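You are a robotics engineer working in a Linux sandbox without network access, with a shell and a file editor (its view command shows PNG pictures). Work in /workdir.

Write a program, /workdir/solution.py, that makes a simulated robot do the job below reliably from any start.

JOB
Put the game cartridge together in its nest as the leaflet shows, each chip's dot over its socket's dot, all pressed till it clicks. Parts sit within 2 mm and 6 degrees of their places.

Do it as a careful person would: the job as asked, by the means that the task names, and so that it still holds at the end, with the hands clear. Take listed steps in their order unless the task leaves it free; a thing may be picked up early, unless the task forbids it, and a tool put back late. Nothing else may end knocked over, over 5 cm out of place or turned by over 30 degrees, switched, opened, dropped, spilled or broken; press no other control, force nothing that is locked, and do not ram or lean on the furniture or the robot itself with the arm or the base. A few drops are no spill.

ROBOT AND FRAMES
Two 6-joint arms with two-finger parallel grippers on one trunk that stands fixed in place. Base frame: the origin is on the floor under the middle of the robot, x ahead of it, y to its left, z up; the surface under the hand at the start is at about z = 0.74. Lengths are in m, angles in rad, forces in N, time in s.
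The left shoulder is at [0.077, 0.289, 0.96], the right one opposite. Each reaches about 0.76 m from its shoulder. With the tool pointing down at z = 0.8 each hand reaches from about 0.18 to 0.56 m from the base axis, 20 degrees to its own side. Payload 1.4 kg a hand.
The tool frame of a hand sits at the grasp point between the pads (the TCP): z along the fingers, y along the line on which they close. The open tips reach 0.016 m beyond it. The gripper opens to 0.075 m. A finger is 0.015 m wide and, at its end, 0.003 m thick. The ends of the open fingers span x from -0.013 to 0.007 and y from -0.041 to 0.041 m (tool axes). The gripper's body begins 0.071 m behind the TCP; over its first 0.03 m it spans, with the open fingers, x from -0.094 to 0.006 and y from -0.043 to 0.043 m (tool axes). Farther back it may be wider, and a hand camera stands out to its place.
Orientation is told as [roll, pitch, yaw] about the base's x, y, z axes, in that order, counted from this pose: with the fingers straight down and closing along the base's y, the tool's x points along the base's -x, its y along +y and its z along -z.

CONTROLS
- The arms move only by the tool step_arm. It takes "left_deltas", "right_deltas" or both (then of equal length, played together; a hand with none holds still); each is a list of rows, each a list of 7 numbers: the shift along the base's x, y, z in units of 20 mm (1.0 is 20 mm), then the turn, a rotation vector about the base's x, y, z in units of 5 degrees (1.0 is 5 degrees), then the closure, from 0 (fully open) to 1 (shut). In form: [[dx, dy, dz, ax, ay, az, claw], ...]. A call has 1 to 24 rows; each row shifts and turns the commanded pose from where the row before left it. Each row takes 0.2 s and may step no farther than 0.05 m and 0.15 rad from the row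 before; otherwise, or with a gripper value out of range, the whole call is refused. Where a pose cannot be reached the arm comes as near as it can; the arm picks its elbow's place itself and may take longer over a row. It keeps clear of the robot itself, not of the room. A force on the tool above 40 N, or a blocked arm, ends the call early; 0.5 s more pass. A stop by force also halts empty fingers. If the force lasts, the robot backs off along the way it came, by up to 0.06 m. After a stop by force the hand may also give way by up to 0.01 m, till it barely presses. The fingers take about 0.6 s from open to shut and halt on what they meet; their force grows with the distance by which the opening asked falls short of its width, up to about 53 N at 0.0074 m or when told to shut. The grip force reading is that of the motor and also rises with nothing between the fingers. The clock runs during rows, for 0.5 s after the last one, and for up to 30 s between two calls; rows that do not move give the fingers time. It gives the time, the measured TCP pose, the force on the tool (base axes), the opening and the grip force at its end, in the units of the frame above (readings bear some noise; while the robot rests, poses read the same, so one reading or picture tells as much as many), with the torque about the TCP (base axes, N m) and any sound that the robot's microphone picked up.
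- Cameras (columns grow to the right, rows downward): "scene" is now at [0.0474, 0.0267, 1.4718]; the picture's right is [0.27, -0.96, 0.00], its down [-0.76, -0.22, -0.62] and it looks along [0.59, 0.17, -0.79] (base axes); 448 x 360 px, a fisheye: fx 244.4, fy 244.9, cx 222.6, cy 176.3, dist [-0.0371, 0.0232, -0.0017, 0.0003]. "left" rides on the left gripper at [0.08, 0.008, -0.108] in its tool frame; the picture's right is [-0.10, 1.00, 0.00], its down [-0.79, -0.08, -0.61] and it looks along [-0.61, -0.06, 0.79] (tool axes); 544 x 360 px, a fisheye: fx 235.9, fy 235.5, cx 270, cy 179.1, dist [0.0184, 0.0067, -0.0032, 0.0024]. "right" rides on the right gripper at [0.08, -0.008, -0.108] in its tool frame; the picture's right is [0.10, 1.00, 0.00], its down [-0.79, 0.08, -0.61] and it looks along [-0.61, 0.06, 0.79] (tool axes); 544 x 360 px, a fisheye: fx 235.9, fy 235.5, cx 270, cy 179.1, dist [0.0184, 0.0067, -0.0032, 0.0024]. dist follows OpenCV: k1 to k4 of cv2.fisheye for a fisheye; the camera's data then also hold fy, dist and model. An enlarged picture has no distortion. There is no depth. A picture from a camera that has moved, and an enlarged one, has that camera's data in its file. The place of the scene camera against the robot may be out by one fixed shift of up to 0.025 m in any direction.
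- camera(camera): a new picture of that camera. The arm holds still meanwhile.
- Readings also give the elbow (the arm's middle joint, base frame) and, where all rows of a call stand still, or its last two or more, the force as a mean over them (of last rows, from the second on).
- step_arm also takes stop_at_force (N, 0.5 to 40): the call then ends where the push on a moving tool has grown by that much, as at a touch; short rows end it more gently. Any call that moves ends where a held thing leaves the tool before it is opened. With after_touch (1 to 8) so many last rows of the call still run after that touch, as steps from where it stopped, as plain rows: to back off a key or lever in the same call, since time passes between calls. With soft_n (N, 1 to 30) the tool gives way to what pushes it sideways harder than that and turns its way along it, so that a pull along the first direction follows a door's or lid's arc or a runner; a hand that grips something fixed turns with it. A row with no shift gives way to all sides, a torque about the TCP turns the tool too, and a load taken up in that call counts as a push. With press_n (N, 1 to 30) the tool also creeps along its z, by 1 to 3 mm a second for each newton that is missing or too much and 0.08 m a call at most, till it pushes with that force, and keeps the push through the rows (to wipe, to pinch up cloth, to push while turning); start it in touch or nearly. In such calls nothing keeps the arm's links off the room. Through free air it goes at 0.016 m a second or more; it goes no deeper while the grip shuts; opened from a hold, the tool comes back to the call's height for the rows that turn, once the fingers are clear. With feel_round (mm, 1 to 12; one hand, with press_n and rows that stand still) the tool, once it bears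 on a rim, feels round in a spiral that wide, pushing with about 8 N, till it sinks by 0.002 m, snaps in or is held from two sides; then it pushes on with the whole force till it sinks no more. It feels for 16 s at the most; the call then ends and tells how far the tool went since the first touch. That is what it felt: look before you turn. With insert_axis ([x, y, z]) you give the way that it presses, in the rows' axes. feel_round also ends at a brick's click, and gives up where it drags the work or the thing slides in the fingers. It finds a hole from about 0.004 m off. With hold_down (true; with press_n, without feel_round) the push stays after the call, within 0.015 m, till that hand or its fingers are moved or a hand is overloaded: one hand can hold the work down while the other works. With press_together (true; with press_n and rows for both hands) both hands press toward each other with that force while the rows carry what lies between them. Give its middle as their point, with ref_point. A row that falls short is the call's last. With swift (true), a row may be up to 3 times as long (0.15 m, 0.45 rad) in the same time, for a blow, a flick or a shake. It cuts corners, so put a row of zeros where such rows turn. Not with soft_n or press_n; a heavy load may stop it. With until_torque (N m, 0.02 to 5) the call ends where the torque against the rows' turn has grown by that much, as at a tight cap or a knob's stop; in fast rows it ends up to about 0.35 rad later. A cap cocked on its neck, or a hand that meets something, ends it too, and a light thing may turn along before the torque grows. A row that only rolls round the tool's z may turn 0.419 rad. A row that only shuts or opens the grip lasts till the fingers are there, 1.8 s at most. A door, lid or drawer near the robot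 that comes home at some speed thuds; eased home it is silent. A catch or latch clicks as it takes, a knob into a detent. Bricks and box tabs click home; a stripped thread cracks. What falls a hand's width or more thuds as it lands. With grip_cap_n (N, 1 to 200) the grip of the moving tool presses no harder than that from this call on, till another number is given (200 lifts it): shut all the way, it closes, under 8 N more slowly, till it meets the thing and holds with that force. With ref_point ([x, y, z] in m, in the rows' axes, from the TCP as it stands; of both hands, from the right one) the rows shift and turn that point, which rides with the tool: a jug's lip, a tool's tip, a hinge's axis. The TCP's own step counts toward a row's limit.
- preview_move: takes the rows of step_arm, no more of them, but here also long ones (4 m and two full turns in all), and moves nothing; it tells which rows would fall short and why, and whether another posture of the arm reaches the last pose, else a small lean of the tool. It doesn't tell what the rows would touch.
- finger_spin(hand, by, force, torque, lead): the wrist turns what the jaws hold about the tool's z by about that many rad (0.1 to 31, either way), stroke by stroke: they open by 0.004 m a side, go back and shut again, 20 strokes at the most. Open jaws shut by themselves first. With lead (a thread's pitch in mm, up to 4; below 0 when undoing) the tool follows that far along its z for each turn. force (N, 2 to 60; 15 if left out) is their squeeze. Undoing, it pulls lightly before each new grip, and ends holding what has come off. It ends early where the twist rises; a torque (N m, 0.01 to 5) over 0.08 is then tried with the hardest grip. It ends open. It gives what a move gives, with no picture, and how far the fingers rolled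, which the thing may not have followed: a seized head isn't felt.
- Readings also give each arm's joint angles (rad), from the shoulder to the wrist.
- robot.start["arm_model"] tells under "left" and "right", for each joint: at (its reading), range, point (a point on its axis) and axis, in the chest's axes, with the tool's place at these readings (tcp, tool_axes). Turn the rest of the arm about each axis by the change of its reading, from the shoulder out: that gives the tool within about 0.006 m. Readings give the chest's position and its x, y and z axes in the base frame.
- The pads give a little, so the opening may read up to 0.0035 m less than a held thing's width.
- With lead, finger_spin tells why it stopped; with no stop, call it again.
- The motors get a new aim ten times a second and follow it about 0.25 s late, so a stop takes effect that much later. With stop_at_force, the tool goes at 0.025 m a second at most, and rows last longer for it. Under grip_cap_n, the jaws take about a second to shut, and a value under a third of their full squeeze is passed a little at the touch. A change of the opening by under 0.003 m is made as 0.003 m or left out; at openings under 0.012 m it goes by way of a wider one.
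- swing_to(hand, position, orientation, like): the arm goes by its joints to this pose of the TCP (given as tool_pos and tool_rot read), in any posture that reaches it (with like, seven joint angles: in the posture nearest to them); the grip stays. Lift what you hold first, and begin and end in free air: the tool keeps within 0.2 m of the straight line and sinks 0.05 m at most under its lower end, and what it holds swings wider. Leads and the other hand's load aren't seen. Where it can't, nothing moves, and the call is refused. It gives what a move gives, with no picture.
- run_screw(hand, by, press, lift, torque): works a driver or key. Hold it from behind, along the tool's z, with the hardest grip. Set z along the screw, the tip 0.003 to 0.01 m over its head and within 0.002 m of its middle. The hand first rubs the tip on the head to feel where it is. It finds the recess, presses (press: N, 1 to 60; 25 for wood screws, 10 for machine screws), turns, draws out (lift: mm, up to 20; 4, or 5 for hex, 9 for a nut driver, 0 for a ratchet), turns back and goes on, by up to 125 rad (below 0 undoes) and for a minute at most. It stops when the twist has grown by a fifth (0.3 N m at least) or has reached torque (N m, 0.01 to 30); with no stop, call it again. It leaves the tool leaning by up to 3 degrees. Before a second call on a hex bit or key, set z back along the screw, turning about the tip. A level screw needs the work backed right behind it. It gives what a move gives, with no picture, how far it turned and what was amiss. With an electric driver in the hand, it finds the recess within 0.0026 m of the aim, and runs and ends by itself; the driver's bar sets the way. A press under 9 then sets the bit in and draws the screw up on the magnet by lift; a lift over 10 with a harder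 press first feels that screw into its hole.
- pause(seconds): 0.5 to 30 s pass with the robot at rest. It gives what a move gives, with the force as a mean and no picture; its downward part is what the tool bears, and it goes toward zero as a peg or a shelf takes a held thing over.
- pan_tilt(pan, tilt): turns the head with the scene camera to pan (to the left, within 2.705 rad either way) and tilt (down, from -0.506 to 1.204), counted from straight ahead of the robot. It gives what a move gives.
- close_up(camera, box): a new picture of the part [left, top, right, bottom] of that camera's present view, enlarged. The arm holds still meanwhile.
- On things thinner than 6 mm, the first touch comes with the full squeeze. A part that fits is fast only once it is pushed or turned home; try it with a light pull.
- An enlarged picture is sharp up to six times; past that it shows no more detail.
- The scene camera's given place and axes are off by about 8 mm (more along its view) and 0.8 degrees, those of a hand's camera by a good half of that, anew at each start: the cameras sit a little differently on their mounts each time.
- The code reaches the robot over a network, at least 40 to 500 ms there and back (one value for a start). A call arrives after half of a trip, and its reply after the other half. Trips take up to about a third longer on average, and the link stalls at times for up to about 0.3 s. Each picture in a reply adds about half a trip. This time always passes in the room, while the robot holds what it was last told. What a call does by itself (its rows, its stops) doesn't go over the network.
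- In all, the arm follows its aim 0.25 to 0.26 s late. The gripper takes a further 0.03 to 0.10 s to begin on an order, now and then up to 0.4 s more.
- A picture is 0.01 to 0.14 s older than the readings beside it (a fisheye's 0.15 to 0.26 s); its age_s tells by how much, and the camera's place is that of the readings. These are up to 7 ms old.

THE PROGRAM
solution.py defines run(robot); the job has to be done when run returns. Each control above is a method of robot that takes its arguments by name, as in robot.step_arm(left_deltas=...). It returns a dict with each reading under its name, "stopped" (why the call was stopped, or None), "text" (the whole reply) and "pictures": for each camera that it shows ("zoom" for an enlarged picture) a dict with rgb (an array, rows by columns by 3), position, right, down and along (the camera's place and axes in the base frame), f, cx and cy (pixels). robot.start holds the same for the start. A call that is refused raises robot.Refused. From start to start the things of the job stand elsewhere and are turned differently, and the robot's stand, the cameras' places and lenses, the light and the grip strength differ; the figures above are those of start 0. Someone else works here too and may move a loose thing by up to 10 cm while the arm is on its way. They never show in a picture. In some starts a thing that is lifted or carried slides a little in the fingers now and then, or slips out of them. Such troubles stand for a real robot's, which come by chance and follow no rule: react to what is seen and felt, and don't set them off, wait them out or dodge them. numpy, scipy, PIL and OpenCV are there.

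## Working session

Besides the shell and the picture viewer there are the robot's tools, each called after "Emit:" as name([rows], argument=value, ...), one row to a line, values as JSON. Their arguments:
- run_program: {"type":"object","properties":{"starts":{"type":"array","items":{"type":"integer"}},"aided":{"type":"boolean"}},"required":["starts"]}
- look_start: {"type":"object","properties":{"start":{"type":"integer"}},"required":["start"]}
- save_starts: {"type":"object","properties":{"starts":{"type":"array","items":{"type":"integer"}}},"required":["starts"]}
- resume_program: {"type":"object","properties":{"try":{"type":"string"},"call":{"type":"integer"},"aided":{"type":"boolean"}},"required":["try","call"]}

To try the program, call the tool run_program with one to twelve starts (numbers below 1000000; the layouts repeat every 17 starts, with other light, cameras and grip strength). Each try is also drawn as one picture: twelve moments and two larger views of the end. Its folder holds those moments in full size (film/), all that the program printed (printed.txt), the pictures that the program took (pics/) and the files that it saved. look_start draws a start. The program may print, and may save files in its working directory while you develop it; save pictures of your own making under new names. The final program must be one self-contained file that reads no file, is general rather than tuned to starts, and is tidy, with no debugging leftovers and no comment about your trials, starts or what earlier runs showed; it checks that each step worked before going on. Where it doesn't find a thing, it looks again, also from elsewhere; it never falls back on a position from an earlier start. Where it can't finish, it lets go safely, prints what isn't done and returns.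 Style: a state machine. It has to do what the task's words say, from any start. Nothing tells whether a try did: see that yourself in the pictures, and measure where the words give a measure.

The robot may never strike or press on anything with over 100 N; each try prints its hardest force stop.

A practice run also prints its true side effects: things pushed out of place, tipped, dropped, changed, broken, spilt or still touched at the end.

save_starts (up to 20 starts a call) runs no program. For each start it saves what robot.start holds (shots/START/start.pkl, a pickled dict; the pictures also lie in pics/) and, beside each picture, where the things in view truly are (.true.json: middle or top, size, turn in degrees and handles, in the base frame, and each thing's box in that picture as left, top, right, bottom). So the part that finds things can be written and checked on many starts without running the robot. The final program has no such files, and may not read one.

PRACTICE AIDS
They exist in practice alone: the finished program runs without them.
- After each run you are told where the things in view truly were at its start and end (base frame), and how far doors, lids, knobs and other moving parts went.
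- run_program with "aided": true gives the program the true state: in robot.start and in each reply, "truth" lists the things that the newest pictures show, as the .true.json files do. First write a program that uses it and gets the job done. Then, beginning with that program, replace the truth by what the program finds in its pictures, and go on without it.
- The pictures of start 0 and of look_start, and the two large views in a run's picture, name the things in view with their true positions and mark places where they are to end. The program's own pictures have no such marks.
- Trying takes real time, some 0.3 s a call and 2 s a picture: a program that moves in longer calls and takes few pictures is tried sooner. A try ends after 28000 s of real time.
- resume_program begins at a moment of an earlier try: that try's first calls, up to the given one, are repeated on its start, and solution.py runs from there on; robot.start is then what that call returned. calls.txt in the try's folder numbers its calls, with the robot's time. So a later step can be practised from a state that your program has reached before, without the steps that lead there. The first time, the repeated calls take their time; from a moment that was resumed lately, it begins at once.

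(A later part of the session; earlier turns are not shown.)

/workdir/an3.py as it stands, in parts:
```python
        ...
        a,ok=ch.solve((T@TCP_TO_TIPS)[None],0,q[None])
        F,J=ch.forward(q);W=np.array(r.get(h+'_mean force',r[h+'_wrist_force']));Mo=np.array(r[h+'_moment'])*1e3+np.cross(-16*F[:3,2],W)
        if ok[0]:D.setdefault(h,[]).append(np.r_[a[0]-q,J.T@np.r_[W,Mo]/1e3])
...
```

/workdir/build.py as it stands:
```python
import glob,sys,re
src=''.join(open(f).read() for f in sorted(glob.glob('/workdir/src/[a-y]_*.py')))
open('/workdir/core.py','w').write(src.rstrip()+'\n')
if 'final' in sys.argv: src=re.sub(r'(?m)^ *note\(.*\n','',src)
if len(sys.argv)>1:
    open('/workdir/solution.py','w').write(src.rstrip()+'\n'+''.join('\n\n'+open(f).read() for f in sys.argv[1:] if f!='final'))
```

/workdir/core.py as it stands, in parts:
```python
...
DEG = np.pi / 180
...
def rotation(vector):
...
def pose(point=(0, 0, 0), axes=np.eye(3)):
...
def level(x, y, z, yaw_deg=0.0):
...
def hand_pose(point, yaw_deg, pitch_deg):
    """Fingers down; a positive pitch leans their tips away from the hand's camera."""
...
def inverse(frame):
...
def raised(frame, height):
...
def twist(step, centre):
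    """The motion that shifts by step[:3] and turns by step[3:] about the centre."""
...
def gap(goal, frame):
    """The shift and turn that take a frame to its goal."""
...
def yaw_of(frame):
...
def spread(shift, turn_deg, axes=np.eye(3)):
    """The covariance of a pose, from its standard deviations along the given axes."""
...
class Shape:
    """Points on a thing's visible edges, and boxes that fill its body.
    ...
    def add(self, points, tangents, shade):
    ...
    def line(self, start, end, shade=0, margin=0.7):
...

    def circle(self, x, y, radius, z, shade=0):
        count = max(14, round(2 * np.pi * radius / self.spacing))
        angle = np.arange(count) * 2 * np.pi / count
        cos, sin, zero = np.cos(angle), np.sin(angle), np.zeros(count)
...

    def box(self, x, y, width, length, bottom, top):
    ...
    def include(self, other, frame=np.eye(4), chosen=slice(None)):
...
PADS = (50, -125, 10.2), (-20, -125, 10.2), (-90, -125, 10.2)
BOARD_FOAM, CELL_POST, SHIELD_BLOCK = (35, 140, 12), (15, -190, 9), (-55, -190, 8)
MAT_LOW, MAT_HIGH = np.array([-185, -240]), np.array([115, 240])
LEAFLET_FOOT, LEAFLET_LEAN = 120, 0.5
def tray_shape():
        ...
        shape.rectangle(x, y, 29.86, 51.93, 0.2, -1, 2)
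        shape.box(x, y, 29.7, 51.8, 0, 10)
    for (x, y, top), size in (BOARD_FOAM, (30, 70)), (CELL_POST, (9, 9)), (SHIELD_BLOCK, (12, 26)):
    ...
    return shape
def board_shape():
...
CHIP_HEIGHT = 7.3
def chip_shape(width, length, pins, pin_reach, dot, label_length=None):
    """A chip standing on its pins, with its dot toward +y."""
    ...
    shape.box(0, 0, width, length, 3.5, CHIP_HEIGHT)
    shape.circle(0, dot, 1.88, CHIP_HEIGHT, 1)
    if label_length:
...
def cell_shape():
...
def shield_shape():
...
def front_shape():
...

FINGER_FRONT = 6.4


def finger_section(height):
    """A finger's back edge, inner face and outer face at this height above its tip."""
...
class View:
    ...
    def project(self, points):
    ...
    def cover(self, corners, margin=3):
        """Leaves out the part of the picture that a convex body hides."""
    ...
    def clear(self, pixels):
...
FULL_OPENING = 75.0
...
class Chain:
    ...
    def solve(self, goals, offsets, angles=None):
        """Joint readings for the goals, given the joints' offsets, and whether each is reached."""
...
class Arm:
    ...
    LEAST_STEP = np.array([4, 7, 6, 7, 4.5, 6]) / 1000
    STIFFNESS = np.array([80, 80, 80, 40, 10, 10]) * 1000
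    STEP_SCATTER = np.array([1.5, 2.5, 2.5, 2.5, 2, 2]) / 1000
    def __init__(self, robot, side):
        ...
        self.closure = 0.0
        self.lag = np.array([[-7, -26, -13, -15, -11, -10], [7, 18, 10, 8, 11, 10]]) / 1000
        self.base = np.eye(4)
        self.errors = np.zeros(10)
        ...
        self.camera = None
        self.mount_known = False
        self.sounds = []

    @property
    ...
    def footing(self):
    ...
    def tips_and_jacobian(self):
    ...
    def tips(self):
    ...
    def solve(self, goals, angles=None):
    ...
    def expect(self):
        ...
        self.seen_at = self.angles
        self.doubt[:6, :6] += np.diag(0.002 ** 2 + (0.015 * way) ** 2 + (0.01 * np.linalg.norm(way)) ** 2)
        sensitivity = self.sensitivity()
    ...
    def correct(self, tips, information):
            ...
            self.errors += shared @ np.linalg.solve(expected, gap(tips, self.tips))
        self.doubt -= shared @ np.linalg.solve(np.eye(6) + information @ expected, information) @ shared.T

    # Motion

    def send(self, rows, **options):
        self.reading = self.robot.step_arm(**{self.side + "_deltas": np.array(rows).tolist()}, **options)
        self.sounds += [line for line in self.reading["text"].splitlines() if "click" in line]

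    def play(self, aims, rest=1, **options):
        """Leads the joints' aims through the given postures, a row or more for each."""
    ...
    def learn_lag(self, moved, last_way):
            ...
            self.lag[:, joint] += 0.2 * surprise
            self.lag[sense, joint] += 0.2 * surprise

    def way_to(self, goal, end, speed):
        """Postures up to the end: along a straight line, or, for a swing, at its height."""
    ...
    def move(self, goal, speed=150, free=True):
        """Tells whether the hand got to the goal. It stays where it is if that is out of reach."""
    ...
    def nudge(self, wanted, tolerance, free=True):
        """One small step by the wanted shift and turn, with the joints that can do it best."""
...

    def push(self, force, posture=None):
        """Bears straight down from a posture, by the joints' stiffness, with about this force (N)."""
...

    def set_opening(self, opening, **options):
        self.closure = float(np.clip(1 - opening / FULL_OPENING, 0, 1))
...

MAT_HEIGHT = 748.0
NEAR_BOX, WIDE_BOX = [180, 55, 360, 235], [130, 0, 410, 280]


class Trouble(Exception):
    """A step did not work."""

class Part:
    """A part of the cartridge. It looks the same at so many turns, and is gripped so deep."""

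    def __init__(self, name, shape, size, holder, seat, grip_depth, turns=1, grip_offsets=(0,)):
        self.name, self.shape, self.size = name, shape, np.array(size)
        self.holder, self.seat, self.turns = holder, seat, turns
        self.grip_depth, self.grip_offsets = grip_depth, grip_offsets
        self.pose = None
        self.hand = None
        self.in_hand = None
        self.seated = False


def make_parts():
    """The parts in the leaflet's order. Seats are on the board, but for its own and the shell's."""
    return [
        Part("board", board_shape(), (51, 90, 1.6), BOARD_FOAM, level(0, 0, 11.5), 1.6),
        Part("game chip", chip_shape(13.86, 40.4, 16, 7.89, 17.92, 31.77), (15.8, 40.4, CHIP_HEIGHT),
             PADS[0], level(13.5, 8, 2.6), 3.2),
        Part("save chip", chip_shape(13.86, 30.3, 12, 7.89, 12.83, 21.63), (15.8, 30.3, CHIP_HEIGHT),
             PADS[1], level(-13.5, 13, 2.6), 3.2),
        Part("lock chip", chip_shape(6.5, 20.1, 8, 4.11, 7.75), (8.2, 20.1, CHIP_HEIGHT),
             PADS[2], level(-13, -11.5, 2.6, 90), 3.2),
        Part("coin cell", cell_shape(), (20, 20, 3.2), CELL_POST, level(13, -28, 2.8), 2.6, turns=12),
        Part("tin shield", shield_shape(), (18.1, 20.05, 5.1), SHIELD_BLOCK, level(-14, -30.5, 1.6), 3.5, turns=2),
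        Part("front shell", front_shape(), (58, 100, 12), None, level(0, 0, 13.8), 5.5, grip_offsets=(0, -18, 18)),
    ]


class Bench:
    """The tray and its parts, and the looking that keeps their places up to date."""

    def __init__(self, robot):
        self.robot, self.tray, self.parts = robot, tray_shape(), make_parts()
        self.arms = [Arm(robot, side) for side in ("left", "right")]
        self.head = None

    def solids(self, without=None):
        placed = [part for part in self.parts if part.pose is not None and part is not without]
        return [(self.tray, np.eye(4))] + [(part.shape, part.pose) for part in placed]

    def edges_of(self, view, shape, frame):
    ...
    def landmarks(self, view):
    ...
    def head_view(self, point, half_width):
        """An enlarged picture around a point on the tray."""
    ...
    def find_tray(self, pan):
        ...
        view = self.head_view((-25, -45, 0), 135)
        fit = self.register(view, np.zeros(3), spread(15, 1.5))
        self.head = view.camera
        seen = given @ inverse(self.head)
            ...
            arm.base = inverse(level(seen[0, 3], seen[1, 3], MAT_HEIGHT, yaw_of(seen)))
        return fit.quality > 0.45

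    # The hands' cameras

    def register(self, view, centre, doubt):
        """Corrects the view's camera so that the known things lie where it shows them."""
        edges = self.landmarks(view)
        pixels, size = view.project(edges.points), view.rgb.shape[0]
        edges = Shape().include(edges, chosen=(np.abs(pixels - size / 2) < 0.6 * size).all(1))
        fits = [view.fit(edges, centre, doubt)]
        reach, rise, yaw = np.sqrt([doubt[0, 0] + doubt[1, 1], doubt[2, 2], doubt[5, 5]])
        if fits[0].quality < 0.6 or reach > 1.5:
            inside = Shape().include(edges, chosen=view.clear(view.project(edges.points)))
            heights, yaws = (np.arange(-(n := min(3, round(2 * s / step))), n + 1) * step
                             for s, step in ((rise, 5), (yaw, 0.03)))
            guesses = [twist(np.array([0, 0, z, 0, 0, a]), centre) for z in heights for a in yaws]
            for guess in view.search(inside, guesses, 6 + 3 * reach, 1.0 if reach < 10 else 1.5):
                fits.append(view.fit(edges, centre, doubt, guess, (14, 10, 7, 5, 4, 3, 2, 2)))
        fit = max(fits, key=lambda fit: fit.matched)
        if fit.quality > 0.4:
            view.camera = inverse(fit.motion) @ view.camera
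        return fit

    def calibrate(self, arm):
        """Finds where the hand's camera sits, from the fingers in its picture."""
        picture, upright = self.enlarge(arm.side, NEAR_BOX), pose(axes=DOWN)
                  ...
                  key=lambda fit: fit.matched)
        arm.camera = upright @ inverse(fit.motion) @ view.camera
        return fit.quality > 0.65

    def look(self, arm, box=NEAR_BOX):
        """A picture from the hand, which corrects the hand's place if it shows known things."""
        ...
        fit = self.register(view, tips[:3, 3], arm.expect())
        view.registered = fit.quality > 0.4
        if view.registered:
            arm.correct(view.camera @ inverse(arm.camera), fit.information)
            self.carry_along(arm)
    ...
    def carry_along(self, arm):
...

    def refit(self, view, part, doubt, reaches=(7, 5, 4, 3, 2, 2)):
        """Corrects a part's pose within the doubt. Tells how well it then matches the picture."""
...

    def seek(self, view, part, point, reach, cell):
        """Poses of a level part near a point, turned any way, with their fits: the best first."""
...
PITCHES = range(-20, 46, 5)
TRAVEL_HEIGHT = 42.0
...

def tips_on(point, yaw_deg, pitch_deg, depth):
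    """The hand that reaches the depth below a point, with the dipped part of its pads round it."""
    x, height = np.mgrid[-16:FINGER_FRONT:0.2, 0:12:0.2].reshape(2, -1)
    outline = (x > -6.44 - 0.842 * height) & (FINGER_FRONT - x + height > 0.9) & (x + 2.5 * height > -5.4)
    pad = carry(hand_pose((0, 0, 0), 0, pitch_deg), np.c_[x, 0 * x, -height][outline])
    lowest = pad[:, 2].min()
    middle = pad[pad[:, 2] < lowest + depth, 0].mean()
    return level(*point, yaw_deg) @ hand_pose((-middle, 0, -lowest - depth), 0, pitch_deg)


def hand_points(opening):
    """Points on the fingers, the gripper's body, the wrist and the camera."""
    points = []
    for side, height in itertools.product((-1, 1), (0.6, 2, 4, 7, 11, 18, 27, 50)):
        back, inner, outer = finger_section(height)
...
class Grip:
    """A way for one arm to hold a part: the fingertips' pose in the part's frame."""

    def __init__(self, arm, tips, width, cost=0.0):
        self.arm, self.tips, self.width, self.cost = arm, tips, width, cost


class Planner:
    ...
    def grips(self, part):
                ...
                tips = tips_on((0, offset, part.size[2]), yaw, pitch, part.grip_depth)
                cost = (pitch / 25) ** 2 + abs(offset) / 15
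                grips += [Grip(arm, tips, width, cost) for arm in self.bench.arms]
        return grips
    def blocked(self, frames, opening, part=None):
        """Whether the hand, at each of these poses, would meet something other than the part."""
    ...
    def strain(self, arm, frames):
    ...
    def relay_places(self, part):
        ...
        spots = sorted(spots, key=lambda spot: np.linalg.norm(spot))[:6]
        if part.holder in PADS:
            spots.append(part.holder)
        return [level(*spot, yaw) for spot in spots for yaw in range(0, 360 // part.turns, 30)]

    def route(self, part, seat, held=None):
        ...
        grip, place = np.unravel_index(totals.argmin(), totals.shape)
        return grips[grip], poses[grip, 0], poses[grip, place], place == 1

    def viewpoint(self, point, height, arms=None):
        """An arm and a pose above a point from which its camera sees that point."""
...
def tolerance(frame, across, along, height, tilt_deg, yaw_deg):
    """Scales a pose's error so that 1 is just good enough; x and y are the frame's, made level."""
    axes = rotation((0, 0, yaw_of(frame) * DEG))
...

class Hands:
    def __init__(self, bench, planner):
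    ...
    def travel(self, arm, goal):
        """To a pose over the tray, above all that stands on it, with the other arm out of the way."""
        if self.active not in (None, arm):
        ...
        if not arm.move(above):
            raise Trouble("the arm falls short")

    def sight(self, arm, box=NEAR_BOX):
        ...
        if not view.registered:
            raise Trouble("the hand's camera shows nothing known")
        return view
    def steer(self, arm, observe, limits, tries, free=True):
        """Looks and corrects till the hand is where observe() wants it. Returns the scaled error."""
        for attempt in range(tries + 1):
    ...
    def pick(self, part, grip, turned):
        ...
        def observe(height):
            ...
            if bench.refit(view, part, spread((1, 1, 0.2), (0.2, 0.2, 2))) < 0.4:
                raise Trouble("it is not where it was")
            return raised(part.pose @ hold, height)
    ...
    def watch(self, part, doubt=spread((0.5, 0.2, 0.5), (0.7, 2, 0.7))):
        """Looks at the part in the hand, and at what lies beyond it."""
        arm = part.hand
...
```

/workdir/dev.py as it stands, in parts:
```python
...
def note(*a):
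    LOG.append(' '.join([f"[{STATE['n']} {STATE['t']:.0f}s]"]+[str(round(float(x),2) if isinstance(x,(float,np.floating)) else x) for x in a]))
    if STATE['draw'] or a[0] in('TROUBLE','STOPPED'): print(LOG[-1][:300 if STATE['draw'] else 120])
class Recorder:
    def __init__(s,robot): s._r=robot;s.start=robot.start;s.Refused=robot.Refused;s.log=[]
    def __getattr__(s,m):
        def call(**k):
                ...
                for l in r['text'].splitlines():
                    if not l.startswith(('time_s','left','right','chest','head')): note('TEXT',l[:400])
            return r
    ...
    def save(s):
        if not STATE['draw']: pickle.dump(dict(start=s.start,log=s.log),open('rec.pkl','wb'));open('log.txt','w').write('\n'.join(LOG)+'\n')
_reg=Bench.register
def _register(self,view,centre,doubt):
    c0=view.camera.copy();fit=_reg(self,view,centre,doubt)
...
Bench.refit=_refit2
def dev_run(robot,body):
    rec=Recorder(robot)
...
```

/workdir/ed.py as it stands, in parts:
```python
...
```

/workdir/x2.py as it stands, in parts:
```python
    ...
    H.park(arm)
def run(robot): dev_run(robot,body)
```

View /workdir/v/a.png

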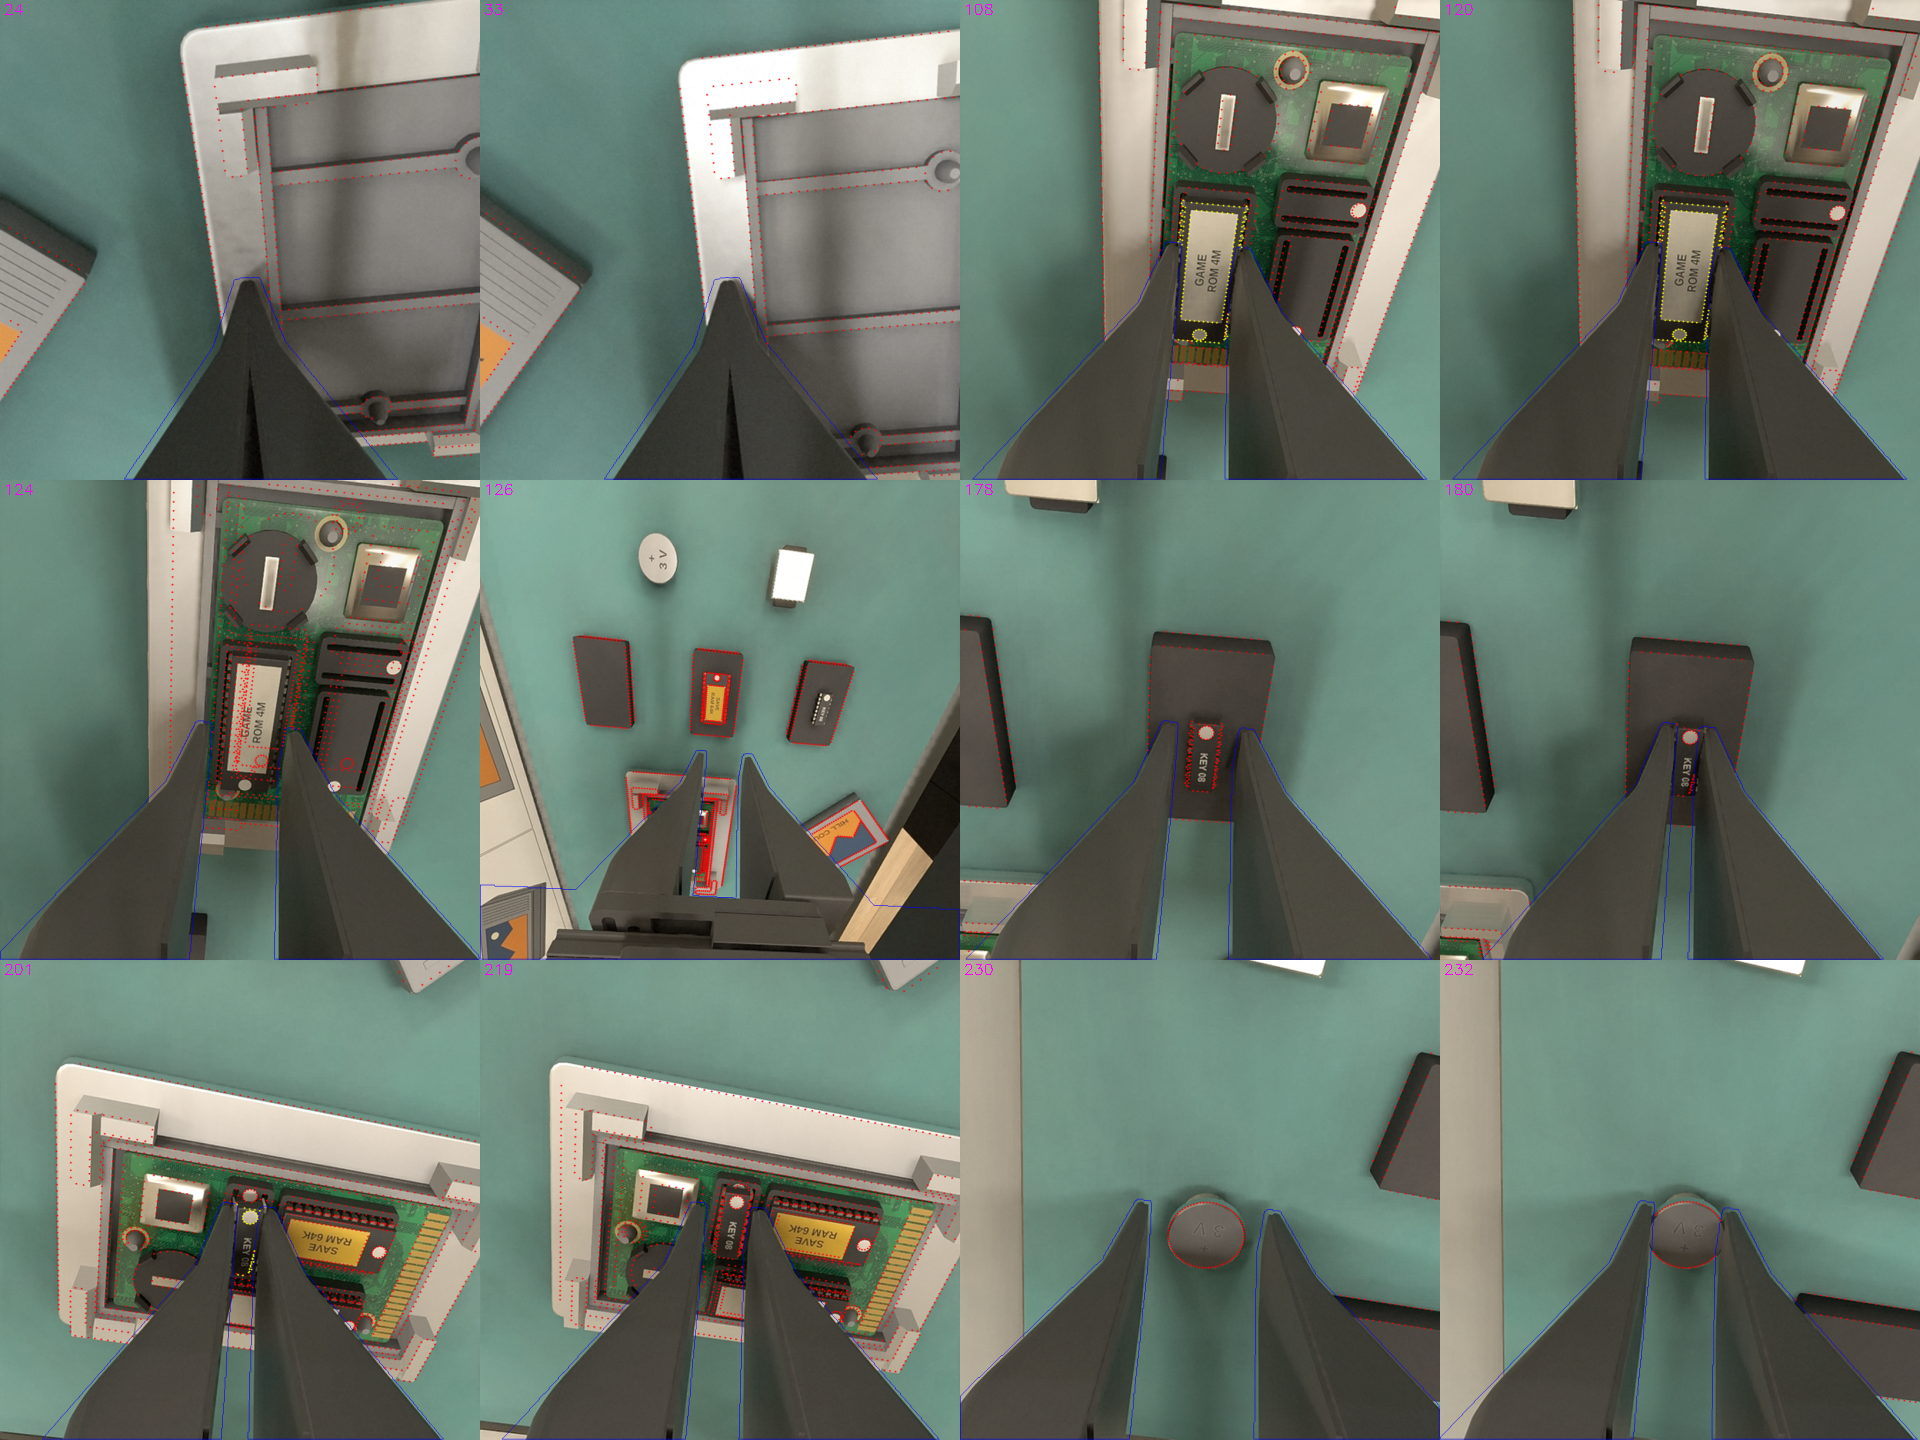

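```bash
cd /workdir; python3 - <<'E'
from ed import *
# shapes
rep('b','''    def circle(self, x, y, radius, z, shade=0):
        count = max(14, round(2 * np.pi * radius / self.spacing))
''','''    def circle(self, x, y, radius, z, shade=0, least=14):
        count = max(least, round(2 * np.pi * radius / self.spacing))
''')
rep('b','shape.circle(0, dot, 1.88, CHIP_HEIGHT, 1)','shape.circle(0, dot, 1.88, CHIP_HEIGHT, 1, least=48)')
rep('b','shape.box(x, y, 29.7, 51.8, 0, 10)','shape.box(x, y, 29.7, 51.8, 0, top - 0.1)')
rep('b','FINGER_FRONT = 6.4\n','FINGER_FRONT, FINGER_BACK, PAD_REACH = 6.4, -7.4, 1.3\n')
# arm
rep('d','''np.diag(0.002 ** 2 + (0.015 * way) ** 2 + (0.01 * np.linalg.norm(way)) ** 2)''','''np.diag(0.002 ** 2 + (0.008 * way) ** 2 + (0.005 * np.linalg.norm(way)) ** 2)''')
rep('d','''        self.doubt -= shared @ np.linalg.solve(np.eye(6) + information @ expected, information) @ shared.T
''','''        self.doubt -= shared @ np.linalg.solve(np.eye(6) + information @ expected, information) @ shared.T
        self.doubt = (self.doubt + self.doubt.T) / 2
''')
rep('d','''        self.lag = np.array([[-7, -26, -13, -15, -11, -10], [7, 18, 10, 8, 11, 10]]) / 1000
''','''        self.lag = self.USUAL_LAG.copy()
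''')
rep('d','''    STIFFNESS =''','''    USUAL_LAG = np.array([[-7, -26, -13, -15, -11, -10], [7, 18, 10, 8, 11, 10]]) / 1000
    STIFFNESS =''')
rep('d','''            self.lag[sense, joint] += 0.2 * surprise
''','''            self.lag[sense, joint] += 0.2 * surprise
        self.lag = np.clip(self.lag, self.USUAL_LAG - 0.03, self.USUAL_LAG + 0.03)
''')
rep('d','''        self.mount_known = False
        self.sounds = []
''','''        self.clicks = 0
''')
rep('d','''        self.sounds += [line for line in self.reading["text"].splitlines() if "click" in line]
''','''        heard = [line for line in self.reading["text"].splitlines() if line.startswith("heard")]
        self.clicks += sum("snap" in line or "click" in line for line in heard)
''')
between('d','    def push(','    def set_opening','''    def push(self, force):
        """Bears straight down, by the joints' stiffness, with about this force (N)."""
        jacobian = self.tips_and_jacobian()[1]
        self.doubt[:6, :6] += np.eye(6) * (0.0002 * force) ** 2
        return self.play([self.angles + self.lag.mean(0) - force * jacobian[2] / self.STIFFNESS], 2)

''')
# bench
between('e','class Part:','class Bench','''class Part:
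    """A part of the cartridge, and what is known of its place.

    On its way down it meets its seat's rim at the height `rim` above the seat; once inside,
    it rests at the height `catch` till it is pressed home. It looks the same at so many `turns`.
    """

    def __init__(self, name, shape, size, holder, seat, rim, catch, grip_depth, turns=1, grip_offsets=(0,)):
        self.name, self.shape, self.size = name, shape, np.array(size)
        self.seat, self.rim, self.catch, self.turns = seat, rim, catch, turns
        self.grip_depth, self.grip_offsets = grip_depth, grip_offsets
        self.likely_at = holder
        self.pose = None
        self.hand = None
        self.in_hand = None
        self.pressed = False
        self.seated = False

    @property
    def top(self):
        return carry(self.pose, (0, 0, self.size[2]))


def make_parts():
    """The parts in the leaflet's order. Seats are on the board, but for its own and the shell's."""
    return [
        Part("board", board_shape(), (51, 90, 1.6), BOARD_FOAM, level(0, 0, 11.5), 5.5, 0, 2.0),
        Part("game chip", chip_shape(13.86, 40.4, 16, 7.89, 17.92, 31.77), (15.8, 40.4, CHIP_HEIGHT),
             PADS[0], level(13.5, 8, 2.6), 3.2, 1.5, 3.4),
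        Part("save chip", chip_shape(13.86, 30.3, 12, 7.89, 12.83, 21.63), (15.8, 30.3, CHIP_HEIGHT),
             PADS[1], level(-13.5, 13, 2.6), 3.2, 1.5, 3.4),
        Part("lock chip", chip_shape(6.5, 20.1, 8, 4.11, 7.75), (8.2, 20.1, CHIP_HEIGHT),
             PADS[2], level(-13, -11.5, 2.6, 90), 3.2, 1.5, 3.4),
        Part("coin cell", cell_shape(), (20, 20, 3.1), CELL_POST, level(13, -28, 2.8), 3.4, 2.2, 2.2, turns=12),
        Part("tin shield", shield_shape(), (18.1, 20.05, 5.1), SHIELD_BLOCK, level(-14, -30.5, 1.6), 3.0, 1.5, 3.5,
             turns=2),
        Part("front shell", front_shape(), (58, 100, 12), None, level(0, 0, 13.8), 4.5, 1.5, 6.5,
             grip_offsets=(0, -18, 18)),
    ]


''')
rep('e','''    def solids(self''','''    def seat_of(self, part):
        board, shell = self.parts[0], self.parts[-1]
        return part.seat if part in (board, shell) else board.pose @ part.seat

    def solids(self''')
between('e','    def register(','    def calibrate','''    def register(self, view, centre, doubt):
        """Corrects the view's camera so that the known things lie where it shows them."""
        edges = self.landmarks(view)
        pixels, size = view.project(edges.points), view.rgb.shape[0]
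        edges = Shape().include(edges, chosen=(np.abs(pixels - size / 2) < 0.6 * size).all(1))
        inside = Shape().include(edges, chosen=view.clear(view.project(edges.points)))
        fit = view.fit(edges, centre, doubt)
        for doubt, good_enough in (doubt, 0.7 if np.trace(doubt) < 4 else 2), (doubt + spread(4, 1), 0.6):
            if fit.quality < good_enough:
                reach, rise, yaw = np.sqrt([doubt[0, 0] + doubt[1, 1], doubt[2, 2], doubt[5, 5]])
                guesses = [twist(np.array([0, 0, z, 0, 0, a]), centre)
                           for z in steps_within(2 * rise, 5) for a in steps_within(2 * yaw, 0.03)]
                for guess in view.search(inside, guesses, 6 + 3 * reach, 1.0 if reach < 10 else 1.5):
                    other = view.fit(edges, centre, doubt, guess, (14, 10, 7, 5, 4, 3, 2, 2))
                    fit = other if other.matched > fit.matched else fit
        view.registered = fit.quality > 0.45
        if view.registered:
            view.camera = inverse(fit.motion) @ view.camera
        return fit

''')
rep('e','''class Trouble(''','''def steps_within(limit, step):
    count = min(3, round(limit / step))
    return step * np.arange(-count, count + 1)


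class Trouble(''')
rep('e','''        view.registered = fit.quality > 0.4
        if view.registered:
            arm.correct''','''        if view.registered:
            arm.correct''')
rep('e','''        fit = self.register(view, np.zeros(3), spread(15, 1.5))
''','''        self.register(view, np.zeros(3), spread(15, 1.5))
''')
rep('e','return fit.quality > 0.45\n\n    # The hands','''return view.registered

    def search_tray(self, part):
        """Places where the head's camera sees something like the part: the likeliest first."""
        large = part.size[0] > 40
        reach, found = np.array((150, 240) if large else (75, 80)), []
        for x, y in itertools.product(*(np.arange(low + r, high, 2 * r) for low, high, r in zip(MAT_LOW, MAT_HIGH, reach))):
            view = self.head_view((x, y, 0), 1.1 * reach[1] + 25)
            self.mask_known(view)
            found += self.seek(view, part, (x, y, 0), reach + 10, 2.0 if large else 0.9)
        return [place for place, fit in sorted(found, key=lambda entry: -entry[1].matched) if fit.quality > 0.4]

    def mask_known(self, view):
        """Leaves the parts whose places are known out of a search."""
        for part in self.parts:
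            if part.pose is not None:
                corners = np.array(list(itertools.product((-0.5, 0.5), (-0.5, 0.5), (0, 1)))) * part.size
                view.cover(carry(part.pose, corners), 2)

    # The hands''')
between('e','    def refit(','    def seek','''    def refit(self, view, part, doubt):
        """Corrects a part's pose within the doubt. Tells how well it then matches the picture."""
        fit = view.fit(self.edges_of(view, part.shape, part.pose), part.top, doubt)
        if fit.quality > 0.4:
            part.pose = fit.motion @ part.pose
        return fit.quality

    def levels_near(self, point, reach):
        """The heights of what a part could lie on near this point."""
        heights = {0}
        for shape, place in self.solids():
            local = carry(inverse(place), point)[:2]
            near = (np.maximum(shape.boxes[:, 0, :2] - local, local - shape.boxes[:, 1, :2]) < reach).all(1)
            heights |= set(np.round(place[2, 3] + shape.boxes[near, 1, 2]))
        return sorted(heights)

''')
# plan
between('f','def tips_on','def hand_points','''def tips_on(point, yaw_deg, pitch_deg, depth):
    """The hand that reaches the depth below a point, with the dipped part of its pads round it."""
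    x, height = np.mgrid[-16:FINGER_FRONT:0.2, -PAD_REACH:12:0.2].reshape(2, -1)
    outline = x > np.minimum(FINGER_BACK, finger_section(0)[0] - 0.842 * height)
    pad = carry(hand_pose((0, 0, 0), 0, pitch_deg), np.c_[x, 0 * x, -height][outline])
    lowest = pad[:, 2].min()
    middle = pad[pad[:, 2] < lowest + depth, 0].mean()
    return level(*point, yaw_deg) @ hand_pose((-middle, 0, -lowest - depth), 0, pitch_deg)


''')
rep('f','(0.6, 2, 4, 7, 11, 18, 27, 50)','(-0.6, 2, 4, 7, 11, 18, 27, 50)')
rep('f','''                cost = (pitch / 25) ** 2 + abs(offset) / 15
''','''                cost = (pitch / 25) ** 2 + abs(offset) / 15 + (width < 12)
''')
rep('f','''        if part.holder in PADS:
            spots.append(part.holder)
''','''        if part.size[2] == CHIP_HEIGHT:
            spots += [pad for pad in PADS if not any(
                np.linalg.norm(place[:2, 3] - pad[:2]) < 45 for _, place in self.bench.solids(without=part))]
''')
between('f','    def viewpoint','','''    def viewpoint(self, point, height, arms, avoid_yaws=()):
        """One of the arms (the first by choice) and a pose from which its camera sees the point."""
        choices = list(itertools.product(range(-120, 121, 30), range(-15, 46, 10)))
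        frames = np.array([hand_pose(np.add(point, (0, 0, height)), *choice) @ pose((-0.25 * height, 0, 0))
                           for choice in choices])
        barred = self.blocked(frames, FULL_OPENING)
        costs = np.array([self.strain(arm, frames) + np.where(barred, np.inf, rank) + [
            (pitch / 20) ** 2 + abs(yaw - yaw_of(arm.tips)) / 200 + 3 * any(abs(yaw - other) < 50 for other in avoid_yaws)
            for yaw, pitch in choices] for rank, arm in enumerate(arms)])
        if not np.isfinite(costs.min()):
            raise Trouble("no hand gets there to look")
        arm, choice = np.unravel_index(costs.argmin(), costs.shape)
        return arms[arm], frames[choice]

    def pressing_pose(self, part, arms):
        """One of the arms (the first by choice) and a pose with its shut fingers on the part's middle."""
        choices = list(itertools.product(range(-180, 180, 15), PITCHES))
        frames = np.array([tips_on(part.top, *choice, 0.3) for choice in choices])
        barred = self.blocked(frames, 0, part)
        costs = np.array([self.strain(arm, frames) + np.where(barred, np.inf, 3 * rank) + [
            (pitch / 20) ** 2 + abs(yaw - yaw_of(arm.tips)) / 200 for yaw, pitch in choices]
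            for rank, arm in enumerate(arms)])
        if not np.isfinite(costs.min()):
            raise Trouble("no hand gets there to press")
        arm, choice = np.unravel_index(costs.argmin(), costs.shape)
        return arms[arm], frames[choice]


''')
E
cat > src/g_skills.py <<'E'
# ---------------------------------------------------------------- handling the parts

GRIP_FORCE = 30
PRESS_FORCES = 12, 20, 27, 34


def tolerance(frame, across, along, height, tilt_deg, yaw_deg):
    """Scales a pose's error so that 1 is just good enough; x and y are the frame's, made level."""
    axes = rotation((0, 0, yaw_of(frame) * DEG))
    limits = np.array([across, along, height, tilt_deg * DEG, tilt_deg * DEG, yaw_deg * DEG])
    return np.kron(np.eye(2), axes.T) / limits[:, None]


def squeezed(in_hand):
    """A part's pose in the hand once the pads have centred it and turned its sides square to them."""
    side = np.abs(in_hand[1, :2]).argmax()
    normal = in_hand[:3, side] * np.sign(in_hand[1, side])
    return twist(np.r_[0, -in_hand[1, 3], 0, np.cross(normal, (0, 1, 0))], in_hand[:3, 3]) @ in_hand


class Hands:
    """What a hand does with a part. One hand works at a time, and the other waits aside."""

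    def __init__(self, bench, planner):
        self.bench, self.planner = bench, planner
        self.active = None
        self.grasp = None

    @property
    def arms(self):
        return sorted(self.bench.arms, key=lambda arm: arm is not self.active)

    # Getting about

    def rise(self, arm, height=TRAVEL_HEIGHT):
        """Straight up, or, at the end of the arm's reach, up and toward its shoulder."""
        short = height - arm.tips[2, 3]
        inward = (carry(arm.footing(), arm.chain.pivots[0]) - arm.tips[:3, 3]) * (1, 1, 0)
        goals = [pose(short * ((0, 0, 1) + share * inward / np.linalg.norm(inward))) @ arm.tips
                 for share in (0, 0.3, 0.6, 1)]
        if short > 3:
            arm.move(goals[arm.solve(goals)[1].argmax()], speed=80)

    def park(self, arm):
        self.rise(arm, 110)
        arm.move(arm.footing() @ hand_pose((270, 400 if arm.side == "left" else -400, 930), 0, 0), speed=200)
        if self.active is arm:
            self.active = None

    def go(self, arm, goal, speed):
        if not arm.move(goal, speed):
            raise Trouble(arm.reading["stopped"] or "the arm falls short")

    def travel(self, arm, goal, opening=None):
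        """To a pose over the tray, above all that stands on it, with the other arm out of the way."""
        if self.active not in (None, arm):
            self.park(self.active)
        self.active = arm
        self.rise(arm)
        if arm.reading["stopped"]:
            raise Trouble(arm.reading["stopped"])
        if opening is not None:
            arm.closure = 1 - min(opening, FULL_OPENING) / FULL_OPENING
        self.go(arm, raised(goal, max(0, TRAVEL_HEIGHT - goal[2, 3])), 150)

    def sight(self, arm, box=NEAR_BOX):
        view = self.bench.look(arm, box)
        if not view.registered:
            raise Trouble("the hand's camera shows nothing known")
        return view

    def steer(self, arm, observe, limits, tries):
        """Looks and corrects till the hand is where observe() wants it. Returns the scaled error."""
        for attempt in range(tries + 1):
            wanted = gap(observe(), arm.tips)
            error = np.linalg.norm(limits @ wanted)
            note("steer", wanted * U, error)
            if error < 1 + 0.1 * attempt or attempt == tries or not arm.nudge(wanted, limits):
                return error

    # Taking a part

    def pick(self, part, grip):
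        arm, bench = grip.arm, self.bench

        def observe(height):
            if bench.refit(self.sight(arm), part, spread((1, 1, 0.1), (0.1, 0.1, 2))) < 0.4:
                raise Trouble("it is not where it was")
            return raised(part.pose @ grip.tips, height)

        self.travel(arm, raised(part.pose @ grip.tips, 25), grip.width + grip.room)
        self.go(arm, observe(part.grip_depth + 7), 60)
        aside = max(0.6, 0.15 * grip.room)
        if self.steer(arm, lambda: observe(part.grip_depth + 4), tolerance(arm.tips, 2, aside, 2.2, 2, 3), 4) > 2.5:
            raise Trouble("the hand does not get over it")
        self.go(arm, raised(part.pose @ grip.tips, 0), 20)
        if self.steer(arm, lambda: observe(0), tolerance(arm.tips, 1.5, aside, 0.5, 1.5, 3), 6) > 2.8:
            raise Trouble("the fingers do not get round it")
        before = inverse(arm.tips) @ part.pose
        arm.set_opening(0, grip_cap_n=GRIP_FORCE)
        note("closed", arm.opening, gap(arm.tips, part.pose @ grip.tips) * U)
        if abs(arm.opening + 0.8 - grip.width) > 2.5:
            arm.set_opening(grip.width + grip.room)
            raise Trouble("the fingers missed it")
        part.hand, part.in_hand = arm, squeezed(before)
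        self.grasp = Grasp(part.in_hand, arm.opening)
        self.watch(part, spread((0.4, 0.1, 0.15), (0.3, 0.7, 0.3)))
        self.grasp.in_hand = part.in_hand
        self.go(arm, raised(arm.tips, 12), 40)
        self.watch(part)

    def holds(self, part):
        return part.hand is not None and part.hand.opening > self.grasp.opening - 2.5

    def watch(self, part, doubt=spread((0.2, 0.1, 0.2), (0.3, 1, 0.3))):
        """Looks at the part in the hand, and at what lies beyond it."""
        arm = part.hand
        if not self.holds(part):
            raise Trouble("it slipped out of the fingers")
        part.in_hand = self.grasp.in_hand
        view = self.bench.look(arm)
        axes = np.kron(np.eye(2), arm.tips[:3, :3])
        edges = self.bench.edges_of(view, part.shape, part.pose)
        fit = view.fit(edges, part.top, axes @ doubt @ axes.T)
        shift = np.linalg.norm(carry(fit.motion, edges.points) - edges.points, axis=1).max(initial=0)
        slid = shift > 1 or fit.quality < 0.75 * self.grasp.quality
        if slid:
            loose = axes @ spread((3, 0.15, 2), (0.5, 12, 0.5)) @ axes.T
            guesses = [twist(np.r_[0, 0, z, angle * DEG * arm.tips[:3, 1]], arm.tips[:3, 3])
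                       for z in (-4, -2, 0, 2) for angle in range(-32, 33, 8)]
            guesses = [fit.motion] + view.search(edges, guesses, 10, 0.6)
            best = max((view.fit(edges, part.top, loose, guess) for guess in guesses), key=lambda fit: fit.matched)
            note("SLID?", shift, fit.quality, best.quality, self.grasp.quality, gap(inverse(arm.tips) @ best.motion @ part.pose, part.in_hand) * U)
            slid = best.matched > 1.1 * fit.matched or shift > 1
            fit = best if slid else fit
        if fit.quality > 0.35:
            part.pose = fit.motion @ part.pose
            part.in_hand = inverse(arm.tips) @ part.pose
        note("watch", fit.quality, fit.seen, gap(part.in_hand, self.grasp.in_hand) * U)
        if slid:
            self.grasp.in_hand = part.in_hand
        self.grasp.quality = fit.quality
        return view

    # Putting it down

    def over(self, part, place, height):
        """Looks, and gives the hand's pose that holds the part at a height over the place."""
        if not self.watch(part).registered and place[2, 3] > 1:
            raise Trouble("the hand's camera shows nothing known")
        note("rel", gap(part.pose, place) * U)
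        return raised(place, height) @ inverse(part.in_hand)

    def let_down(self, part, seat):
        """Lines the part up over its seat and lowers it. Tells whether it got inside the rim."""
        arm = part.hand
        limits = tolerance(seat, 0.4, 0.4, 1.3, 1.5, np.degrees(0.8 / part.size[1]))
        self.steer(arm, lambda: self.over(part, seat, part.rim + 2), limits, 8)
        arm.move(raised(seat, part.catch - 1.5) @ inverse(part.in_hand), speed=20, free=False)
        self.over(part, seat, 0)
        offset = gap(part.pose, seat)
        return offset[2] < part.rim - 0.8 and np.hypot(*offset[:2]) < 1.2

    def set_down(self, part, place):
        arm = part.hand
        self.go(arm, self.over(part, place, 6), 60)
        self.steer(arm, lambda: self.over(part, place, 4), tolerance(place, 3, 3, 2.5, 2, 5), 3)
        arm.move(raised(place, -2) @ inverse(part.in_hand), speed=20, free=False)
        arm.push(3)

    def bear_down(self, arm):
        """Presses harder and harder till it clicks, then eases off. Tells whether it clicked."""
        clicks, errors = arm.clicks, arm.errors.copy()
        for force in PRESS_FORCES:
            if not arm.push(force) or arm.clicks > clicks:
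                break
        note("bore", force, arm.reading[arm.side + "_wrist_force"])
        arm.push(8)
        arm.push(0)
        arm.errors = errors
        return arm.clicks > clicks

    def release(self, part):
        arm = part.hand
        self.bench.carry_along(arm)
        arm.set_opening(max(self.grasp.opening + 5, 12.5))
        part.hand, part.likely_at = None, part.pose[:3, 3]
        arm.move(raised(arm.tips, 14), speed=40)

    def press(self, part):
        """Presses a part home from above with shut fingers. Tells whether it clicked."""
        arm, goal = self.planner.pressing_pose(part, self.arms)

        def observe():
            self.sight(arm)
            return raised(goal, 4)

        self.travel(arm, raised(goal, 15), 0)
        self.go(arm, raised(observe(), 3), 60)
        self.steer(arm, observe, tolerance(goal, 1, 1, 2.2, 2, 6), 4)
        arm.move(raised(goal, -2), speed=20, free=False)
        clicked = self.bear_down(arm)
        arm.move(raised(arm.tips, 14), speed=40)
        return clicked


E
python3 - <<'E'
from ed import *
rep('g','''class Hands:''','''class Grasp:
    """How the held part lay in the hand when last measured, and how well its picture matched."""

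    def __init__(self, in_hand, opening):
        self.in_hand, self.opening, self.quality = in_hand, opening, 0.0


class Hands:''')
rep('f','''    """A way for one arm to hold a part: the fingertips' pose in the part's frame."""

    def __init__(self, arm, tips, width, cost=0.0):
        self.arm, self.tips, self.width, self.cost = arm, tips, width, cost
''','''    """A way for one arm to hold a part: the fingertips' pose in the part's frame."""

    def __init__(self, arm, tips, width, cost=0.0):
        self.arm, self.tips, self.width, self.cost = arm, tips, width, cost
        self.room = 3.5
''')
rep('f','''        return grips[grip], poses''','''        for room in 5, 7, 10:
            if not self.blocked((poses[grip, 0] @ grips[grip].tips)[None], grips[grip].width + room + 2, part)[0]:
                grips[grip].room = room
        return grips[grip], poses''')
E
cat > src/h_job.py <<'E'
# ---------------------------------------------------------------- the job

SETBACKS_PER_PART = 8


class Job:
    """The state machine: each state does one step, checks it and returns the next state."""

    def __init__(self, robot):
        self.bench = Bench(robot)
        self.planner = Planner(self.bench)
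        self.hands = Hands(self.bench, self.planner)
        self.part = None
        self.grip = self.place = self.to_seat = None
        self.setbacks = 0
        self.looked_from = []

    def run(self):
        state = self.survey
        while state:
            note("STATE", state.__name__, self.part and self.part.name)
            try:
                state = state()
            except Trouble as trouble:
                state = self.recover(trouble)

    def survey(self):
        """Finds the tray, and the front shell, which may lie anywhere on it."""
        for arm in self.bench.arms:
            self.hands.park(arm)
        if not any(self.bench.find_tray(pan) for pan in (0.0, 0.3, -0.3)):
            raise Trouble("the tray is not in sight")
        shell = self.bench.parts[-1]
        for place in self.bench.search_tray(shell)[:1]:
            shell.pose, shell.likely_at = place, place[:3, 3]
        return self.calibrate

    def calibrate(self):
        """Each hand measures its camera's mount and looks at the nest."""
        for arm in self.bench.arms[::-1]:
            yaws = []
            while arm.camera is None or not self.bench.look(arm, WIDE_BOX).registered:
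                if len(yaws) == 3:
                    raise Trouble(f"the {arm.side} hand's camera can't be matched to the tray")
                frame = self.planner.viewpoint((0, 0, 10), 90, [arm], yaws)[1]
                yaws.append(yaw_of(frame))
                self.hands.travel(arm, frame, FULL_OPENING)
                self.bench.calibrate(arm)
        return self.next_part

    def next_part(self):
        self.part = next((part for part in self.bench.parts if not part.seated), None)
        self.setbacks, self.looked_from = 0, []
        return self.locate if self.part else self.finish

    def locate(self):
        """Looks closely where the part is likely to be."""
        part, bench = self.part, self.bench
        if part.likely_at is None:
            return self.search
        part.pose = None
        arm, frame = self.planner.viewpoint(part.likely_at, 70, self.hands.arms, self.looked_from)
        self.hands.travel(arm, frame, FULL_OPENING)
        self.hands.sight(arm, WIDE_BOX)
        view = bench.look(arm)
        found = bench.seek(view, part, part.likely_at, 20, 0.6)
        note("seek", [(round(f.quality, 2), f.matched, round(yaw_of(p))) for p, f in found], found[0][0][:3, 3])
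        if found[0][1].quality < 0.5:
            self.looked_from.append(yaw_of(frame))
            part.likely_at = None
            raise Trouble("it is not where it was expected")
        part.pose = found[0][0]
        part.likely_at = part.pose[:3, 3]
        return self.plan

    def search(self):
        """Looks over the whole tray with the head's camera."""
        if self.hands.active:
            self.hands.park(self.hands.active)
        self.part.pose = None
        places = self.bench.search_tray(self.part)
        if not places:
            raise Trouble("it is nowhere on the tray")
        self.part.likely_at = places[0][:3, 3]
        return self.locate

    def plan(self):
        part = self.part
        held = part.hand and Grip(part.hand, inverse(part.in_hand), part.hand.opening)
        seat = raised(self.bench.seat_of(part), self.clearance(part))
        self.grip, turned, self.place, self.to_seat = self.planner.route(part, seat, held)
        if self.to_seat:
            self.place = raised(self.place, -self.clearance(part))
        note("route", self.grip.arm.side, self.grip.width, self.grip.room, yaw_of(turned @ self.grip.tips), np.degrees(np.arcsin(-self.grip.tips[2, 0])), self.to_seat, self.place[:3, 3], yaw_of(self.place @ self.grip.tips))
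        if held:
            return self.carry
        part.pose = turned
        return self.pick

    @staticmethod
    def clearance(part):
        return part.catch or 2.8

    def pick(self):
        self.hands.pick(self.part, self.grip)
        return self.carry

    def carry(self):
        part = self.part
        self.hands.travel(part.hand, raised(self.place, 25) @ inverse(part.in_hand))
        return self.insert if self.to_seat else self.set_down

    def set_down(self):
        """Puts the part down, so that it can be taken with another grip."""
        self.hands.set_down(self.part, self.place)
        self.hands.release(self.part)
        return self.locate

    def insert(self):
        part, hands = self.part, self.hands
        hands.go(part.hand, hands.over(part, self.place, part.rim + 5), 60)
        for _ in range(3):
            if hands.let_down(part, self.place):
                break
            hands.go(part.hand, raised(part.hand.tips, 3), 20)
        part.pressed = not part.catch or hands.bear_down(part.hand)
        hands.release(part)
        return self.inspect

    def inspect(self):
        """Measures how the part lies in its seat."""
        part, bench = self.part, self.bench
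        part.pose = None
        view = self.hands.sight(self.hands.active)
        fits = []
        for height in 0, part.catch, part.rim:
            part.pose = raised(self.place, height)
            fits.append((bench.refit(view, part, spread((0.4, 0.4, 1.5), (2, 2, 1.5))), part.pose))
        quality, part.pose = max(fits, key=lambda entry: entry[0])
        offset = gap(part.pose, self.place)
        note("rest", quality, offset * U, part.pressed)
        if quality < 0.5 or np.hypot(*offset[:2]) > 1.5:
            raise Trouble("it is not in its seat")
        if part.pressed:
            part.seated = True
            return self.next_part
        return self.press

    def press(self):
        self.setbacks += 3
        if self.setbacks > SETBACKS_PER_PART:
            self.part.seated = True
            return self.next_part
        self.part.pressed = self.hands.press(self.part)
        return self.inspect

    def recover(self, trouble):
        note("TROUBLE", trouble)
        part = self.part
        self.setbacks += 1
        if part is None or self.setbacks > SETBACKS_PER_PART:
            print(f"Giving up on {'the ' + part.name if part else 'the job'}: {trouble}.")
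            return self.finish
        if part.hand and self.hands.holds(part):
            return self.plan
        if part.hand:
            part.likely_at = part.hand.tips[:3, 3] * (1, 1, 0)
            part.hand = None
        return self.locate

    def finish(self):
        if self.hands.active:
            self.hands.park(self.hands.active)
        missing = [part.name for part in self.bench.parts if not part.seated]
        print("Not in place: " + ", ".join(missing) + "." if missing else "The cartridge is together.")


def run(robot):
    Job(robot).run()
E
python3 - <<'E'
from ed import *
between('dev.py','def dev_run','','''def run(robot):
    rec=Recorder(robot)
    try: Job(rec).run()
    finally: rec.save()
''')
rep('dev.py',"if STATE['draw'] or a[0] in('TROUBLE','STOPPED')","if a[0] in('TROUBLE','STOPPED') or STATE['draw']")
rep('dev.py',"if not l.startswith(('time_s','left','right','chest','head'))","if not l.startswith(('time_s','left','right','chest','head '))")
rep('dev.py',"class Recorder","""    if not STATE['draw']: open('log.txt','a').write(LOG[-1]+'\\n')
class Recorder""")
rep('dev.py',";open('log.txt','w').write('\\n'.join(LOG)+'\\n')","")
rep('dev.py',"def run(robot)","""_seek=Bench.seek
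def _seek2(self,view,part,*a):
    f=_seek(self,view,part,*a)
    if STATE['draw'] and f:
        o=part.pose;part.pose=f[0][0];STATE['draw'](self,view);part.pose=o
    return f
Bench.seek=_seek2
_watch=Hands.watch
def _watch2(self,*a):
    v=_watch(self,*a)
    if STATE['draw']: STATE['draw'](self.bench,v)
    return v
Hands.watch=_watch2
def run(robot)""")
rep('d','self.base = np.eye(4)','self.base = pose((0, 0, -MAT_HEIGHT))')
rep('e','MAT_HEIGHT = 748.0\n','')
rep('b','MAT_LOW, MAT_HIGH =','MAT_HEIGHT = 748.0\nMAT_LOW, MAT_HIGH =')
rep('e','''        arm.camera = upright @ inverse(fit.motion) @ view.camera
        return fit.quality > 0.65
''','''        note("mount", fit.quality)
        if fit.quality > 0.6:
            arm.camera = upright @ inverse(fit.motion) @ view.camera
''')
E
python3 build.py dev.py; python3 -c "import solution"
```

```text
(no output)
```

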